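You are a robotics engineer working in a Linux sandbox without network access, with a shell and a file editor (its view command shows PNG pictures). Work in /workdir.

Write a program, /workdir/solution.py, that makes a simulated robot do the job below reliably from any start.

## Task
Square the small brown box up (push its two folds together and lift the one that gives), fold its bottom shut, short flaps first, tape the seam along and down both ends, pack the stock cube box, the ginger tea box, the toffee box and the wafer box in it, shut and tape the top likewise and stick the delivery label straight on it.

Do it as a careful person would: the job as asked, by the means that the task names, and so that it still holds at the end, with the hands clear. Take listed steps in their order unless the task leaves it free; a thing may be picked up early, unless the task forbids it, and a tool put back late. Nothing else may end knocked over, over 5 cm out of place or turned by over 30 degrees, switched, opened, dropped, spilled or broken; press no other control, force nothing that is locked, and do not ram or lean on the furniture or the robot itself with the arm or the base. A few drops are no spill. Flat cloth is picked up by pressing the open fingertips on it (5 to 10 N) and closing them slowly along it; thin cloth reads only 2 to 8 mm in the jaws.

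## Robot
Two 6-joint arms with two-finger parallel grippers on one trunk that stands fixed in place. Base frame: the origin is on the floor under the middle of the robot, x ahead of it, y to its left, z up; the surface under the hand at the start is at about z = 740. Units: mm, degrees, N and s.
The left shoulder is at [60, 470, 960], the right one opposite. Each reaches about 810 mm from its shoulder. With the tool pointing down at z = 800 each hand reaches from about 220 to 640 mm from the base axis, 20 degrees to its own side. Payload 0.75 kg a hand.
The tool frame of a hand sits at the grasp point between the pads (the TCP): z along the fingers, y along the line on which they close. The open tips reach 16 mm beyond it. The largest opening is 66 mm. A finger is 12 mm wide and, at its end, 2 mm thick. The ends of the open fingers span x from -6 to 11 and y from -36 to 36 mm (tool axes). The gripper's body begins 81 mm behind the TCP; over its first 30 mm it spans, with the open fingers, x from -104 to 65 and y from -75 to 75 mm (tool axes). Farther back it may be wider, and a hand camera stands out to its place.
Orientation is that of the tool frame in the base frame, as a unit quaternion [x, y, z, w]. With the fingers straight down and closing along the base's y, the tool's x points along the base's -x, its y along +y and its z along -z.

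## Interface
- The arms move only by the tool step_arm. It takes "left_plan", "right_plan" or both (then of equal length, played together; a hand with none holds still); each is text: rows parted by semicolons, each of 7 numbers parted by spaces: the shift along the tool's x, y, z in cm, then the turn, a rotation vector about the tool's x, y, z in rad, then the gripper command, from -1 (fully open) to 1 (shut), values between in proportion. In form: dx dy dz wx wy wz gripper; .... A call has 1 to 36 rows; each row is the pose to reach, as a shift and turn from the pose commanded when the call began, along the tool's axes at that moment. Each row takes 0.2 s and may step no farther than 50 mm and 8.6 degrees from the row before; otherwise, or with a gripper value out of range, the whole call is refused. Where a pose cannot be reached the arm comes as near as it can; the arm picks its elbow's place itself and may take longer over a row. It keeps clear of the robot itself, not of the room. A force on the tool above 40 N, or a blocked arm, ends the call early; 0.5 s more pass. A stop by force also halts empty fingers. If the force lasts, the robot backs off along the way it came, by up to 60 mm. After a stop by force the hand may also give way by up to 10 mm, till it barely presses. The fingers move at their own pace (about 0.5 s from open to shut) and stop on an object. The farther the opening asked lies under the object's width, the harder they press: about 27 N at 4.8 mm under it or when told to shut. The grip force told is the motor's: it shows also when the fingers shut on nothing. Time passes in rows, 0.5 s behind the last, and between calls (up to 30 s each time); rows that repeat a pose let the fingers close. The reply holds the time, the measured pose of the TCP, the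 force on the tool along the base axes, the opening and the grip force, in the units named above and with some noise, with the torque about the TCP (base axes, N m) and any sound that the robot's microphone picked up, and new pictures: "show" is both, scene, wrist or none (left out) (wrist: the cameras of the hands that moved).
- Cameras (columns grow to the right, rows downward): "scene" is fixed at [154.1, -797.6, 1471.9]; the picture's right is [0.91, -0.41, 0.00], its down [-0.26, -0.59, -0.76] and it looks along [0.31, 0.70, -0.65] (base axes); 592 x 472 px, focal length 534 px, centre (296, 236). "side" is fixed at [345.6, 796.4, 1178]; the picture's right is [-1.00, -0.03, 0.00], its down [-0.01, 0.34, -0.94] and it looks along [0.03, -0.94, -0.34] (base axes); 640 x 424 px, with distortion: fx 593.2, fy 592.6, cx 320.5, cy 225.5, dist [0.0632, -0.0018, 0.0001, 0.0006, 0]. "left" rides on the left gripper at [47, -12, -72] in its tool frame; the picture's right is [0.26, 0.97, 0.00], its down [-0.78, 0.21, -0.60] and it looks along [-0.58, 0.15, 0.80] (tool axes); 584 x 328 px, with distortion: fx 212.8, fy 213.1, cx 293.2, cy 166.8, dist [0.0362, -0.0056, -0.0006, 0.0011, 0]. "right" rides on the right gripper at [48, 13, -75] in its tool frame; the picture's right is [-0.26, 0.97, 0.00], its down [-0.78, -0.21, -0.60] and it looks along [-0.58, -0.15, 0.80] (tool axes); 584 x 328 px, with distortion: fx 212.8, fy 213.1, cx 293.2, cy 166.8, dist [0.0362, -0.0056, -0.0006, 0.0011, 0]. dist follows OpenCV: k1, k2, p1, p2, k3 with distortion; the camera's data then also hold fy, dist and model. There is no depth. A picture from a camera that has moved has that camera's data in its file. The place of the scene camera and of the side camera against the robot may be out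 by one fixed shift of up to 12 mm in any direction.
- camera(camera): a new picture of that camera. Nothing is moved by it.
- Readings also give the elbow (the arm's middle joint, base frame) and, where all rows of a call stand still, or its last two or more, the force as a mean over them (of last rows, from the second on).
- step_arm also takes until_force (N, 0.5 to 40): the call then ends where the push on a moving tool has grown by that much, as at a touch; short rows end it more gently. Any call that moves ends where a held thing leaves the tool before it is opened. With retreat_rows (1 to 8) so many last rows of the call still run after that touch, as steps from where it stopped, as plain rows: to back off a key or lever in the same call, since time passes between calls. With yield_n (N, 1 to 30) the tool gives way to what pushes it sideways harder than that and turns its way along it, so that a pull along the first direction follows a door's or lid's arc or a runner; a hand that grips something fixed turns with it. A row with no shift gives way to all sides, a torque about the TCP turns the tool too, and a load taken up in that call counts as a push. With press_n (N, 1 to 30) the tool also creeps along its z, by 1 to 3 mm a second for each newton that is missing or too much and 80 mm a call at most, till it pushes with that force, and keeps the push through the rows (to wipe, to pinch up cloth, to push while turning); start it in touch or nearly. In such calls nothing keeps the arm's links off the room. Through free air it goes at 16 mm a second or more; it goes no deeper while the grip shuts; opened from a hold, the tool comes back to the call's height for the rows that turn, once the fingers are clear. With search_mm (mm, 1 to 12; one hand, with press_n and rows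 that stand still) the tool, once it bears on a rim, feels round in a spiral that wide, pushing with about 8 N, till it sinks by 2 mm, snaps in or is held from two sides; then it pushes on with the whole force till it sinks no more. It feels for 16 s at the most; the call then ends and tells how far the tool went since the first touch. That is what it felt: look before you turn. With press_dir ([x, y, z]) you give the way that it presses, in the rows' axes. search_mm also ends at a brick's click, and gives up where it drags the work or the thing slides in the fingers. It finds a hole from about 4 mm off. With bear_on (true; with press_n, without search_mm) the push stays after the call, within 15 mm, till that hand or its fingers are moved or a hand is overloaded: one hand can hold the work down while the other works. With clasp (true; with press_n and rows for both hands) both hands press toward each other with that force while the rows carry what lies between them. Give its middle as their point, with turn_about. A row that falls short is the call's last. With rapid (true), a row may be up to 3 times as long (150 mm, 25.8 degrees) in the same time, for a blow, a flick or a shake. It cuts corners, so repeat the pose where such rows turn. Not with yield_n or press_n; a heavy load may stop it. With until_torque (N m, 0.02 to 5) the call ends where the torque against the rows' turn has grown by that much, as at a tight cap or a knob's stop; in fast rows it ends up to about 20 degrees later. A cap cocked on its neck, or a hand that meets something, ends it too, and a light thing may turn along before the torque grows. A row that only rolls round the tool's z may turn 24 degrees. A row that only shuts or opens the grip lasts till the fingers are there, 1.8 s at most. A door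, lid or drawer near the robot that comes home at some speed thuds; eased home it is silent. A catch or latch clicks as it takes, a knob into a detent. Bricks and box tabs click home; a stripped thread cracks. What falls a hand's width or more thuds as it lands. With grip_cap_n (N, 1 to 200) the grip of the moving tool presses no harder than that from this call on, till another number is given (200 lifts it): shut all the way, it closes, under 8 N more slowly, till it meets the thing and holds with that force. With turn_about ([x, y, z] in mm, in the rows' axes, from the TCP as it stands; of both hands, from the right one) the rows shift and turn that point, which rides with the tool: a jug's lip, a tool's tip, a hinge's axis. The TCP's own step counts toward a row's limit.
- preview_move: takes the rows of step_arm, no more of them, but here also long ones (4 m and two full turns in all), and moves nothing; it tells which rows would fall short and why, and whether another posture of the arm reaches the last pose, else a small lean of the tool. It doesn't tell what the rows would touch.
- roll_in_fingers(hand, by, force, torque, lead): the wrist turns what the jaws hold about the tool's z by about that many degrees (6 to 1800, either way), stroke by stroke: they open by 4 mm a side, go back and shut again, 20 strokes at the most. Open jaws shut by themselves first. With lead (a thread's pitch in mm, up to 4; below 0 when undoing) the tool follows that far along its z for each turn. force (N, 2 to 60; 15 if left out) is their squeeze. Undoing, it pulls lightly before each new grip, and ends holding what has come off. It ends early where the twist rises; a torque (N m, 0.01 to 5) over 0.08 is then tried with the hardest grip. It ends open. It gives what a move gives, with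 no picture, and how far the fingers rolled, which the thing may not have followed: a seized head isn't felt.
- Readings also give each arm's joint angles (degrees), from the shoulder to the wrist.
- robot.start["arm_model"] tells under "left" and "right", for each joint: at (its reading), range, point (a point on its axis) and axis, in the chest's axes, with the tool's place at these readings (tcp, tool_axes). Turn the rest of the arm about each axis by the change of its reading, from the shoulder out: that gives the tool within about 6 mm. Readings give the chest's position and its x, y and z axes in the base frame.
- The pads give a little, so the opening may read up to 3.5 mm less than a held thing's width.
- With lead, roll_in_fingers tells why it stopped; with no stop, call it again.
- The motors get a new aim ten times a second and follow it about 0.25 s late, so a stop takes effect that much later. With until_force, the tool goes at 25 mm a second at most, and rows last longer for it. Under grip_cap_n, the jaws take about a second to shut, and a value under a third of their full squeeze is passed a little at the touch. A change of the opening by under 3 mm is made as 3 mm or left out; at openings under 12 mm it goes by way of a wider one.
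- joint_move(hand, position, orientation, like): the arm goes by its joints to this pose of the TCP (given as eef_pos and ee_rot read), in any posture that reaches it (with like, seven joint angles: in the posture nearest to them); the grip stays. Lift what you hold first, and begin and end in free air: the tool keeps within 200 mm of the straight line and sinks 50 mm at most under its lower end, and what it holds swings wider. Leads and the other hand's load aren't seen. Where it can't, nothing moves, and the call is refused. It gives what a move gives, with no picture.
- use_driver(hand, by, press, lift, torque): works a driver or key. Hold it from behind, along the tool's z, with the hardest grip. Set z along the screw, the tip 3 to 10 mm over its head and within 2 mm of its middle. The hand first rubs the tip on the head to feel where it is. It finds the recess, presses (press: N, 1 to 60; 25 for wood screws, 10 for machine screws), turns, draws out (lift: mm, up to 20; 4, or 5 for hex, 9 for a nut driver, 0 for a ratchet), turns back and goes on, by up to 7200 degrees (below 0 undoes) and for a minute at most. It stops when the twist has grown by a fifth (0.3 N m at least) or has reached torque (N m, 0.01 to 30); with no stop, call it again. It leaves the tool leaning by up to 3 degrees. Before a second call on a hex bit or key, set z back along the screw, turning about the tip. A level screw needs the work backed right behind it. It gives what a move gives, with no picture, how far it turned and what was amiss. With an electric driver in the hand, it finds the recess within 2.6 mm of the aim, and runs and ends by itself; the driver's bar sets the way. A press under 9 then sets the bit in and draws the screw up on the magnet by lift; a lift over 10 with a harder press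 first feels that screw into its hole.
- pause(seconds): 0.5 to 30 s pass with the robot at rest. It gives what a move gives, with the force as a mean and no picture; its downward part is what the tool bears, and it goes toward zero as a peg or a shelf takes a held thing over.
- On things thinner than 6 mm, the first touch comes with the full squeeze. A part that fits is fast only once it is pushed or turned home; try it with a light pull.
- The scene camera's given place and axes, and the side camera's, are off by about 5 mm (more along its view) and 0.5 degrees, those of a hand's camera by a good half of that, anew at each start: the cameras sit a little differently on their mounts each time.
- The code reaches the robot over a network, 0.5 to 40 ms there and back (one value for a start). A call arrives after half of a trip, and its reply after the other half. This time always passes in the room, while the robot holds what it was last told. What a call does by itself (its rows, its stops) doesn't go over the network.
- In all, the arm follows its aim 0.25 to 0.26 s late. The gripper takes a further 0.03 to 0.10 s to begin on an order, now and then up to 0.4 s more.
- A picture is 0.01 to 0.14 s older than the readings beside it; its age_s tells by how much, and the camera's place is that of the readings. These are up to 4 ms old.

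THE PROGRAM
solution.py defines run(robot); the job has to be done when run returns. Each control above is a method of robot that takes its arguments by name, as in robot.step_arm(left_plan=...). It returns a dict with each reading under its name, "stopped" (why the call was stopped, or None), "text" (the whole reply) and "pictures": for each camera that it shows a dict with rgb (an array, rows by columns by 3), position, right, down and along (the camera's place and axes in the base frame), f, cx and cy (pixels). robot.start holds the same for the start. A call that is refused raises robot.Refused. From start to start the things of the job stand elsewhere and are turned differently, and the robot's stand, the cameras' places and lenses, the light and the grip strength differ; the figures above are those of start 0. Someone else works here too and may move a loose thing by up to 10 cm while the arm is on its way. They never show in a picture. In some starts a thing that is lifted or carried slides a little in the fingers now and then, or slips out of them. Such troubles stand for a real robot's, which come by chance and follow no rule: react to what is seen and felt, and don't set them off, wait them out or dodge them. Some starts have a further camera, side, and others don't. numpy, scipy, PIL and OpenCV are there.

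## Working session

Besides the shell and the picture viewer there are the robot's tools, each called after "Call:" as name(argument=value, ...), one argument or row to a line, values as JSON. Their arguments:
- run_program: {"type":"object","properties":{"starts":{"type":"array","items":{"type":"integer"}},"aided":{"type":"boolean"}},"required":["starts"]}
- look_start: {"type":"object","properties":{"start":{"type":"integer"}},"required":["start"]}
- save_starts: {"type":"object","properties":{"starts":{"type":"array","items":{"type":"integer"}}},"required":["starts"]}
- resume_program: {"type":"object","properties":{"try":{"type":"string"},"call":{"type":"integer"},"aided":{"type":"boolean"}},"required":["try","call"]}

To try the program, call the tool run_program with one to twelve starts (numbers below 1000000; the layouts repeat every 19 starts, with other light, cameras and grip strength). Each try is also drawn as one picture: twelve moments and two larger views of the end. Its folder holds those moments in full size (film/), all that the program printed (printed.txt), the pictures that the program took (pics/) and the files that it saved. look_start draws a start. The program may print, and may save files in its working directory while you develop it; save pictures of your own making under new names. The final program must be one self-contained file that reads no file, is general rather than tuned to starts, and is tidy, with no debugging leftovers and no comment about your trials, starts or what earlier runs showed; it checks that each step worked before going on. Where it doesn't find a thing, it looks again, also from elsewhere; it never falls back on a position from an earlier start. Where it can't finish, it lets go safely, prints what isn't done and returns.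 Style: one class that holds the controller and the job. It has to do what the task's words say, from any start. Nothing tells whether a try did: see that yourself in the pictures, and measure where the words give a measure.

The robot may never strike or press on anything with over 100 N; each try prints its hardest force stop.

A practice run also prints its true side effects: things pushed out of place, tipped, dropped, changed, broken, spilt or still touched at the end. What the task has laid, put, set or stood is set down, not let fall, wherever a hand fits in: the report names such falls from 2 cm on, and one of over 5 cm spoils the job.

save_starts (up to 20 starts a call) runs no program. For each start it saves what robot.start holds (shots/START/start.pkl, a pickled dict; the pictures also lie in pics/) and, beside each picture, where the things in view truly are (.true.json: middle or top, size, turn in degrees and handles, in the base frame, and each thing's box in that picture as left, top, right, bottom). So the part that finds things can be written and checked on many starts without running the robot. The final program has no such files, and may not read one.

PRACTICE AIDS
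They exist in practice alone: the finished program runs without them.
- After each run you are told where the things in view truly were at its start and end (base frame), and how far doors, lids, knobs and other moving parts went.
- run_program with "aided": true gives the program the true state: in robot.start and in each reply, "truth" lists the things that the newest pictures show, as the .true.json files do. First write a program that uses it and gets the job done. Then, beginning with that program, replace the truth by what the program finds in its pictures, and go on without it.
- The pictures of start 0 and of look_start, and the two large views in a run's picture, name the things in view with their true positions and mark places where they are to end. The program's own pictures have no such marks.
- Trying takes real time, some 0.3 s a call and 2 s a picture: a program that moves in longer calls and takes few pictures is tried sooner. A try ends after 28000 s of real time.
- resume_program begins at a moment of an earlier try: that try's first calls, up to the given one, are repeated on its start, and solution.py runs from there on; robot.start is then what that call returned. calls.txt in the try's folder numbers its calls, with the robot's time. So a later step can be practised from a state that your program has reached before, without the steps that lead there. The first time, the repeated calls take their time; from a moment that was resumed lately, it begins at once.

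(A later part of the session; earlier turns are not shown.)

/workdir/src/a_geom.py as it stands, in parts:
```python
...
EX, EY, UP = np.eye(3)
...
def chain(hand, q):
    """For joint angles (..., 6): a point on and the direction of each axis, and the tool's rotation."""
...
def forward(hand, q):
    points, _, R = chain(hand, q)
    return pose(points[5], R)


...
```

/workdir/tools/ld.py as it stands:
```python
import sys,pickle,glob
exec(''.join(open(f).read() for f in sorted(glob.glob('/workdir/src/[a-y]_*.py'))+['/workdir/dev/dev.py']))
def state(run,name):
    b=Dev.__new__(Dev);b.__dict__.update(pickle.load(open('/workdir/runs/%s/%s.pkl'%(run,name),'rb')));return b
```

View /workdir/view/a.png

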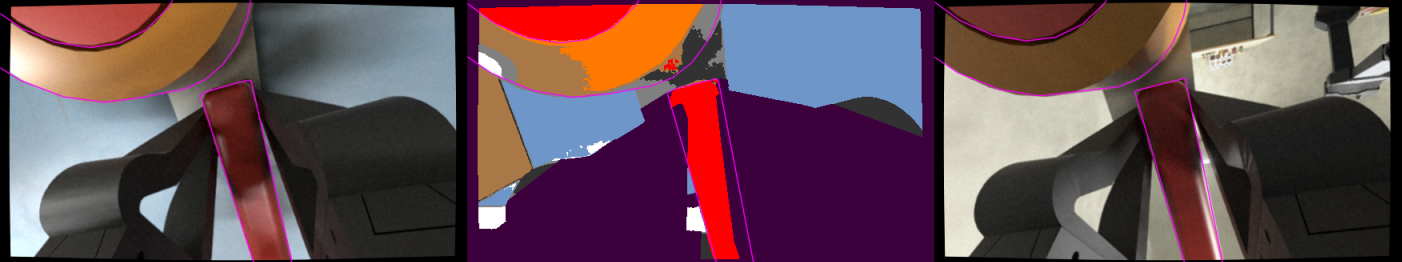

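```bash
cd /workdir && cat > tools/sag3.py <<'EOF'
exec(open('/workdir/tools/ld.py').read())
np.set_printoptions(precision=3)
def feats(h,q,load):
    P,D,R=chain(h,q);out=[]
    for n,at,w in ((2,P[2],10),(3,P[4],5),(6,P[5]+R@[-17,0,-100],8.4),(6,P[5]+R@load[:3],load[3])):
        t=-w*np.sum(D*np.cross(at-P,UP),1)/1000;t[n:]=0;out.append(t)
    return sum(out[:3]),out[3]
rows=[]
for f in sorted(sum([glob.glob('runs/%s*/moves.txt'%a) for a in sys.argv[1:]],[])):
    for l in open(f):
        n,h,fn,w,q,way,ff,load,F=json.loads(l)
        if fn!='travel': continue
        w,q,way,ff,load=map(np.array,(w,q,way,ff,load));rows.append((f.split('/')[1],h,np.degrees(q-w),np.degrees(q-w-ff),way,*feats(h,q,load),load[3],forward(h,q)[:3,3]-forward(h,w)[:3,3]))
E,Y,W,T,L,ld,X=[np.array([r[k] for r in rows]) for k in range(2,9)];print(len(E),(ld>0).sum(),'err',E.mean(0),E.std(0),'xyz',X.mean(0),X.std(0),'loaded',X[ld>0].round().tolist()[:12])
for j in range(6):
    k=np.abs(W[:,j])>.9;A=np.c_[np.ones(len(E)),T[:,j],L[:,j],-W[:,j],-W[:,j]*np.abs(T+L)[:,j]][k];c=np.linalg.lstsq(A,Y[k,j],rcond=None)[0];print(j,c,(A@c-Y[k,j]).std().round(3))
for key in sorted({r[:2] for r in rows}):
    k=np.array([r[:2]==key for r in rows])
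    if k.sum()>10: print(*key,k.sum(),(E[k]*W[k]).mean(0).round(2),E[k].mean(0).round(2),X[k].std(0).round(1))
EOF
python3 tools/sag3.py 02 03 04
```

```text
190 2 err [-2.127  0.078 -0.428 -0.121 -0.486 -0.27 ] [9.785 1.818 2.369 5.796 2.122 1.921] xyz [-1.349 -0.221 -1.486] [12.381 12.179  3.124] loaded [[-0.0, 0.0, -4.0], [-4.0, 2.0, -1.0]]
0 [-2.252  0.     0.     2.583  0.   ] 9.504
1 [-0.346  0.219  0.597  1.347 -0.003] 1.75
2 [ 0.077 -0.007  0.763  2.196 -0.323] 2.307
3 [ 0.179  1.76  -1.485  1.814 -2.322] 5.687
4 [-0.439  1.02  -2.087  0.897 -0.647] 2.057
5 [-0.389  6.326  9.201  0.805 -2.638] 1.801
044_start0 left 18 [-0.07 -0.13 -0.14 -0.07 -0.03 -0.18] [ 0.1   0.24  0.2  -0.06 -0.04 -0.01] [1.6 1.  2.8]
044_start0 right 18 [-0.12 -0.03 -0.13 -0.17 -0.1  -0.23] [ 0.07  0.14  0.02 -0.15 -0.02  0.13] [0.8 1.  1.1]
044_start10 left 17 [-0.01 -0.11  0.03 -0.27 -0.1  -0.08] [ 0.07  0.32 -0.1   0.07 -0.02 -0.09] [1.2 1.2 2.1]
044_start10 right 18 [-0.19 -0.22 -0.08 -0.17 -0.14 -0.04] [ 0.13  0.18  0.08 -0.06 -0.05  0.06] [1.3 1.  1.4]
044_start14 left 18 [-0.03 -0.27 -0.27 -0.15 -0.14  0.07] [-0.05  0.36 -0.02  0.07 -0.07 -0.1 ] [1.7 1.5 1.7]
044_start14 right 15 [-0.35 -0.2  -0.18 -0.28 -0.23 -0.18] [ 0.25  0.26  0.11 -0.26 -0.11  0.29] [1.7 1.6 1. ]
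044_start15 left 11 [-0.08 -0.5  -0.19  0.01 -0.18 -0.21] [ 0.01  0.55 -0.18  0.01 -0.02  0.05] [1.2 1.2 2.9]
044_start2 left 11 [-0.12 -0.11 -0.13 -0.22 -0.19 -0.19] [ 0.06  0.27  0.08 -0.09  0.03  0.14] [0.8 1.2 1.6]
044_start6 left 12 [-0.11 -0.02 -0.06 -0.23 -0.12 -0.16] [ 0.08  0.1   0.11  0.04 -0.04  0.14] [0.7 0.9 1.4]
```

```bash
cd /workdir && sed -i "s/        if fn!='travel': continue/        if fn!='travel' or np.abs(np.subtract(w,q)).max()>.03: continue/" tools/sag3.py && python3 tools/sag3.py 02 03 04 | head -7; python3 - <<'EOF'
exec(open('/workdir/tools/ld.py').read())
np.set_printoptions(precision=2)
for f in ('033','035','038','040'):
    for l in open('runs/%s_start14/moves.txt'%f):
        n,h,fn,w,q,way,ff,load,F=json.loads(l)
        if load[3]>0 and n<89 or f=='038' and n<113 and h=='right' or f=='040' and 120<n<126: print(f,n,h[0],fn,np.degrees(np.subtract(q,w)),np.array(way).round().astype(int),(forward(h,q)-forward(h,w))[:3,3].round(),np.round(F))
EOF
```

```text
177 2 err [ 0.074  0.229  0.056 -0.07  -0.013  0.097] [0.301 0.322 0.375 0.372 0.326 0.403] xyz [ 0.005 -0.106 -1.958] [1.414 1.308 2.151] loaded [[-0.0, 0.0, -4.0], [-4.0, 2.0, -1.0]]
0 [0.062 0.    0.    0.27  0.   ] 0.275
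1 [0.289 0.16  0.071 0.6   0.073] 0.253
2 [ 0.465 -0.009  0.308  0.51   0.002] 0.342
3 [-0.029  0.592  1.32   0.299  0.046] 0.324
4 [ 0.004  0.119 -0.066  0.272  0.073] 0.287
5 [ 0.06   0.023  5.33   0.321 -1.296] 0.373Traceback (most recent call last):
  File "<stdin>", line 4, in <module>
FileNotFoundError: [Errno 2] No such file or directory: 'runs/033_start14/moves.txt'
```

```bash
cd /workdir && python3 - <<'EOF'
exec(open('/workdir/tools/ld.py').read())
np.set_printoptions(precision=1)
for f in sorted(glob.glob('runs/0[34]*_start14/moves.txt')):
    g=f[5:8]
    for l in open(f):
        n,h,fn,w,q,way,ff,load,F=json.loads(l)
        if load[3]>0 and n<89 or g=='038' and n<113 and h=='right' or g=='040' and 120<n<126 or g=='044' and n in range(14,26): print(g,n,h[0],fn[:4],' '.join(str(np.degrees(np.subtract(q,w))).split()),''.join('-0+'[int(round(v))+1] for v in way),(forward(h,q)-forward(h,w))[:3,3].round().astype(int))
EOF
```

```text
038 110 r trav [ 0.2 0.2 0.4 -0.2 0.2 1.1] -+---- [ 0  0 -4]
038 111 r trav [ 0.3 -0.4 0.6 -0.6 0.1 0.6] -++-+- [-4  2 -1]
038 112 r sett [-0.3 0.1 0.6 -0.5 0.3 -0.6] -++-+- [-4 -2 -3]
040 121 l move [-0.2 0.1 -0. -0.5 -0.2 0.1] ++-+++ [ 0  1 -1]
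040 121 r move [-0.3 -0.1 0.8 -0.2 -0.1 -0.8] ++-+-+ [-4 -2 -1]
040 122 l sett [ 0.1 0.3 -0.2 0.4 -0.1 0.1] ++-+++ [ 0 -1 -1]
040 122 r sett [-0.1 0.2 -0.4 0. -0.2 0.2] ++-+-+ [ 2  0 -1]
040 123 l move [-0.9 0.1 0.5 0.4 -0.4 -0.2] ++-+++ [ 7  6 -2]
040 123 r move [-1.2 0.2 -0.4 -0.3 0.1 0.4] ++-+-+ [ 6 -7 -1]
040 124 l move [-0.9 1.2 0.6 -0.3 0.1 -0.4] +---++ [  6   8 -18]
040 124 r move [-0.8 0.3 -0.2 0.2 -0.4 0.9] --+-++ [ 4 -5 -2]
040 125 l move [-1. 0.3 0.2 0.1 0.4 -0.1] 0-+-+- [10  7 -5]
040 125 r move [-0.8 0.2 0.2 -0.3 -0.4 -0.1] -+--+- [ 2 -5 -4]
044 15 l trav [-0.4 1.3 -1.2 0.7 0.4 -0.9] --+--- [ 5 -3 -2]
044 17 l trav [ 0.1 0.3 0. -0.9 -0.1 1.2] ---+++ [ 1 -2 -3]
044 18 l trav [-0. 0.2 0.1 -0.1 0.2 0.2] ++++++ [ 0  0 -2]
044 20 l trav [-0.1 -0.3 0.5 0.1 0.3 -0.3] ++---+ [0 1 0]
044 22 l trav [-0.1 0.6 -0.2 -0.1 0.1 0.3] +-+-+- [ 1  0 -5]
044 23 l trav [-0.1 0.5 -0.2 0.2 -0.1 -0.2] +-+-+- [ 1  0 -4]
044 25 l trav [ 0.1 0.6 -0.4 0.6 0.2 -0. ] -+---+ [ 1 -2 -2]
```

```bash
cd /workdir && for r in 035 036 037; do grep -v "^look\|^MARK" runs/${r}_start14/printed.txt | sed 's/| R \[[^]]*\]//; s/small//' | cut -c1-165 | head -14; done; grep -v MARK runs/024_start14/printed.txt | cut -c1-150 | head -13
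```

```text
88 press 85 110 phi 81 roller [126. -6. -31.] t=202  e[ 5 -5 -8] F[11 1 -4] w22.1 | bbf 90 btf 1 bw 90 fbf 90 lbf 90 rbf 90 rw 90 |  [387 -67 866] y178 t90 []
  > 89 heard: rip
89 roll phi 81 roller [125. -4. 11.] t=204  e[ 6 -3 -11] F[ 4 1 -7] w22.1 | bbf 90 btf 1 bw 90 fbf 90 lbf 90 rbf 90 rw 90 |  [387 -67 866] y178 t90 []
90 roll phi 83 roller [124. -3. 35.] t=206  e[ 4 -2 -10] F[ 2 0 -7] w22.1 | bbf 90 btf 1 bw 90 fbf 90 lbf 90 rbf 90 rw 90 |  [387 -67 866] y178 t90 []
91 roll phi 83 roller [124. -3. 44.] t=206  e[ 4 -2 -10] F[ 3 0 -8] w22.1 | bbf 90 btf 1 bw 90 fbf 90 lbf 90 rbf 90 rw 90 |  [387 -67 866] y178 t90 []
  > 92 heard: rip
92 roll phi 81 roller [124. -7. 50.] t=207  e[ 8 -5 -7] F[12 2 -4] w22.4 | bbf 90 btf 1 bw 90 fbf 90 lbf 90 rbf 90 rw 90 |  [387 -67 866] y178 t90 []
93 roll phi 75 roller [80. -5. 51.] t=210  e[ 6 -3 -5] F[11 1 -2] w23.4 | bbf 90 btf 1 bw 90 fbf 90 lbf 90 rbf 90 rw 90 |  [340 -64 866] y178 t90 []
  > 90 heard: rip
90 (112, 74, 85) fk[113. 1. 66.] phi 84 roller [114. 1. 62.] t=206  e[ 2 0 -8] F[ 2 0 -5] w22.1 | bbf 90 btf 1 bw 90 fbf 90 lbf 90 rbf 90 rw 90 |  [387 -67 866] y178
  > 91 heard: rip
91 (100, 62, 85) fk[112. 2. 68.] phi 81 roller [112. -1. 64.] t=208  e[ 2 -2 7] F[10 2 4] w22.1 | bbf 90 btf 1 bw 90 fbf 90 lbf 90 rbf 90 rw 90 |  [387 -67 866] y178
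  > 92 heard: rip, rip
92 (45, 62, 85) fk[46. 4. 68.] phi 85 roller [42. 1. 65.] t=210  e[-1 0 6] F[6 1 3] w21.8 | bbf 90 btf 1 bw 90 fbf 90 lbf 90 rbf 90 rw 90 |  [387 -67 866] y178 t90 [
93 left t=215 | L [429 -83 934] e[ 3 -6 25] F[ 2 -3 14] w65.9 | bbf 90 btf 1 bw 90 fbf 90 lbf 90 rbf 90 rw 90 |  [387 -67 866] y178 t90 []
  > 94 heard: rip, rip
94 (0, 62, 80) fk[ 1. 5. 69.] phi 80 roller [-4. 0. 65.] t=218  e[-1 0 7] F[4 1 4] w21.8 | bbf 90 btf 1 bw 90 fbf 90 lbf 90 rbf 90 rw 90 |  [387 -67 866] y178 t90 []
  > 95 heard: rip, rip, rip
95 (-60, 62, 65) fk[-55. 5. 69.] phi 63 roller [-56. 0. 66.] t=222  e[0 0 6] F[4 1 4] w21.8 | bbf 90 btf 1 bw 90 fbf 90 lbf 90 rbf 90 rw 90 |  [387 -67 866] y178 t90
  > 96 heard: rip, rip
96 (-105, 62, 45) fk[-101. 7. 69.] phi 43 roller [-101. 2. 66.] t=226  e[-1 2 4] F[3 3 1] w21.8 | bbf 90 btf 1 bw 90 fbf 90 lbf 90 rbf 90 rw 90 |  [387 -67 866] y178
98 (-126, 62, 40) fk[-129. 4. 58.] phi 41 roller [-130. 0. 53.] t=228  e[-2 2 -2] F[ 1 0 -2] w21.8 | bbf 90 btf 1 bw 90 fbf 90 lbf 90 rbf 90 rw 90 |  [387 -67 866] y
  > 97 heard: rip
97 (-114, 12, 40) fk[-122. 4. 4.] phi 44 roller [-127. -0. -5.] t=230  e[-2 1 -3] F[-5 0 0] w22.1 | bbf 90 btf 1 bw 90 fbf 90 rbf 90 rw 90 |  [387 -67 866] y178 t90 
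  > 98 heard: snap
98 (-114, 10, 48) fk[-122. 3. 2.] phi 51 roller [-126. -1. -6.] t=232  e[-3 1 -6] F[-1 2 -8] w22.1 | bbf 90 bw 90 fbf 90 rbf 90 rw 90 |  [387 -66 866] y178 t90 []
100 (-114, 10, 56) fk[-126. 5. 4.] phi 60 roller [-131. 0. -3.] t=233  e[-6 1 -3] F[-6 -1 -2] w22.1 | bbf 90 bw 90 fbf 90 rbf 90 rw 90 |  [387 -66 866] y178 t90 []
102 (-114, 10, 64) fk[-129. 10. 9.] phi 68 roller [-137. 4. 3.] t=235  e[-8 4 1] F[-10 -2 2] w22.1 | bbf 90 bw 90 fbf 90 rbf 90 rw 90 |  [387 -66 866] y178 t90 []
104 (-114, 10, 72) fk[-130. 10. 13.] phi 78 roller [-144. 4. 8.] t=236  e[-8 4 4] F[-10 -2 4] w22.4 | bbf 90 bw 90 fbf 90 rbf 90 rw 90 |  [387 -66 866] y178 t90 []
106 (-150, 10, 72) fk[-153. 2. 4.] phi 77 roller [-168. -1. -3.] t=238  e[-1 1 -6] F[ 4 3 -3] w22.4 | bbf 90 bw 90 fbf 90 rbf 90 rw 90 |  [387 -66 866] y178 t90 []
108 (-160, 40, 72) fk[-164. 1. 34.] phi 77 roller [-178. -1. 28.] t=240  e[-1 1 -6] F[ 2 1 -7] w22.4 | bbf 90 bw 90 fbf 90 rbf 90 rw 90 |  [387 -66 866] y178 t90 []
left (0, 1) 27 [  43   36   94 -138  -34   13] [  45   44   88 -112  -31   -8]
right (0, -1) 27 [ 22  16 119   8  40  18] [47 30 82  4 60 47]
4 down t=12 | L [387 52 755] e[-1 -1 2] F[-4 6 6] w0.0 | R [ 392 -313 764] e[-1 -1 0] F[1 0 2] w65.9 | lw 2
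5 push t=15 | L [391 43 754] e[ 4 10 1] F[-11 23 15] w0.0 | R [ 394 -302 763] e[ 1 -8 -1] F[ -3 -13 4] w65.9 | lw 2
6 arc 30 t=19 | L [393 40 755] e[5 7 2] F[-6 18 12] w0.0 | R [ 395 -287 833] e[ 2 -13 -3] F[ 0 -12 1] w65.9 | lw 29
7 arc 60 t=22 | L [393 40 754] e[5 7 1] F[-6 17 10] w0.0 | R [ 398 -231 893] e[ 6 -9 3] F[ -5 -12 10] w65.9 | lw 62
8 90 t=24 | L [391 3 764] e[ 4 8 -12] F[ 1 4 -4] w0.0 | R [ 397 -201 914] e[4 1 9] F[-2 -4 10] w65.9 | lw 93
9 press t=25 | L [391 3 765] e[ 3 8 -12] F[ 1 4 -1] w0.0 | R [ 397 -198 914] e[ 4 6 19] F[-2 0 34] w65.9 | lw 94
11 left off t=29 | L [387 177 919] e[-1 2 -3] F[ 4 -3 -2] w0.0 | R [ 397 -198 914] e[ 5 6 19] F[-1 1 35] w65.6 | lw 90
12 over t=31 | R [ 396 -163 911] e[ 4 8 19] F[-3 0 18] w65.3 | lw 103
13 over t=32 | R [ 394 -131 890] e[1 7 9] F[-2 0 6] w65.6 | lw 124
14 over t=34 | R [ 397 -110 871] e[ 4 -1 11] F[-5 -7 17] w65.9 | lw 135
17 free t=41 | R [ 391 -254 956] e[-1 0 -4] F[ 0 0 -2] w65.9 | lw 79
```

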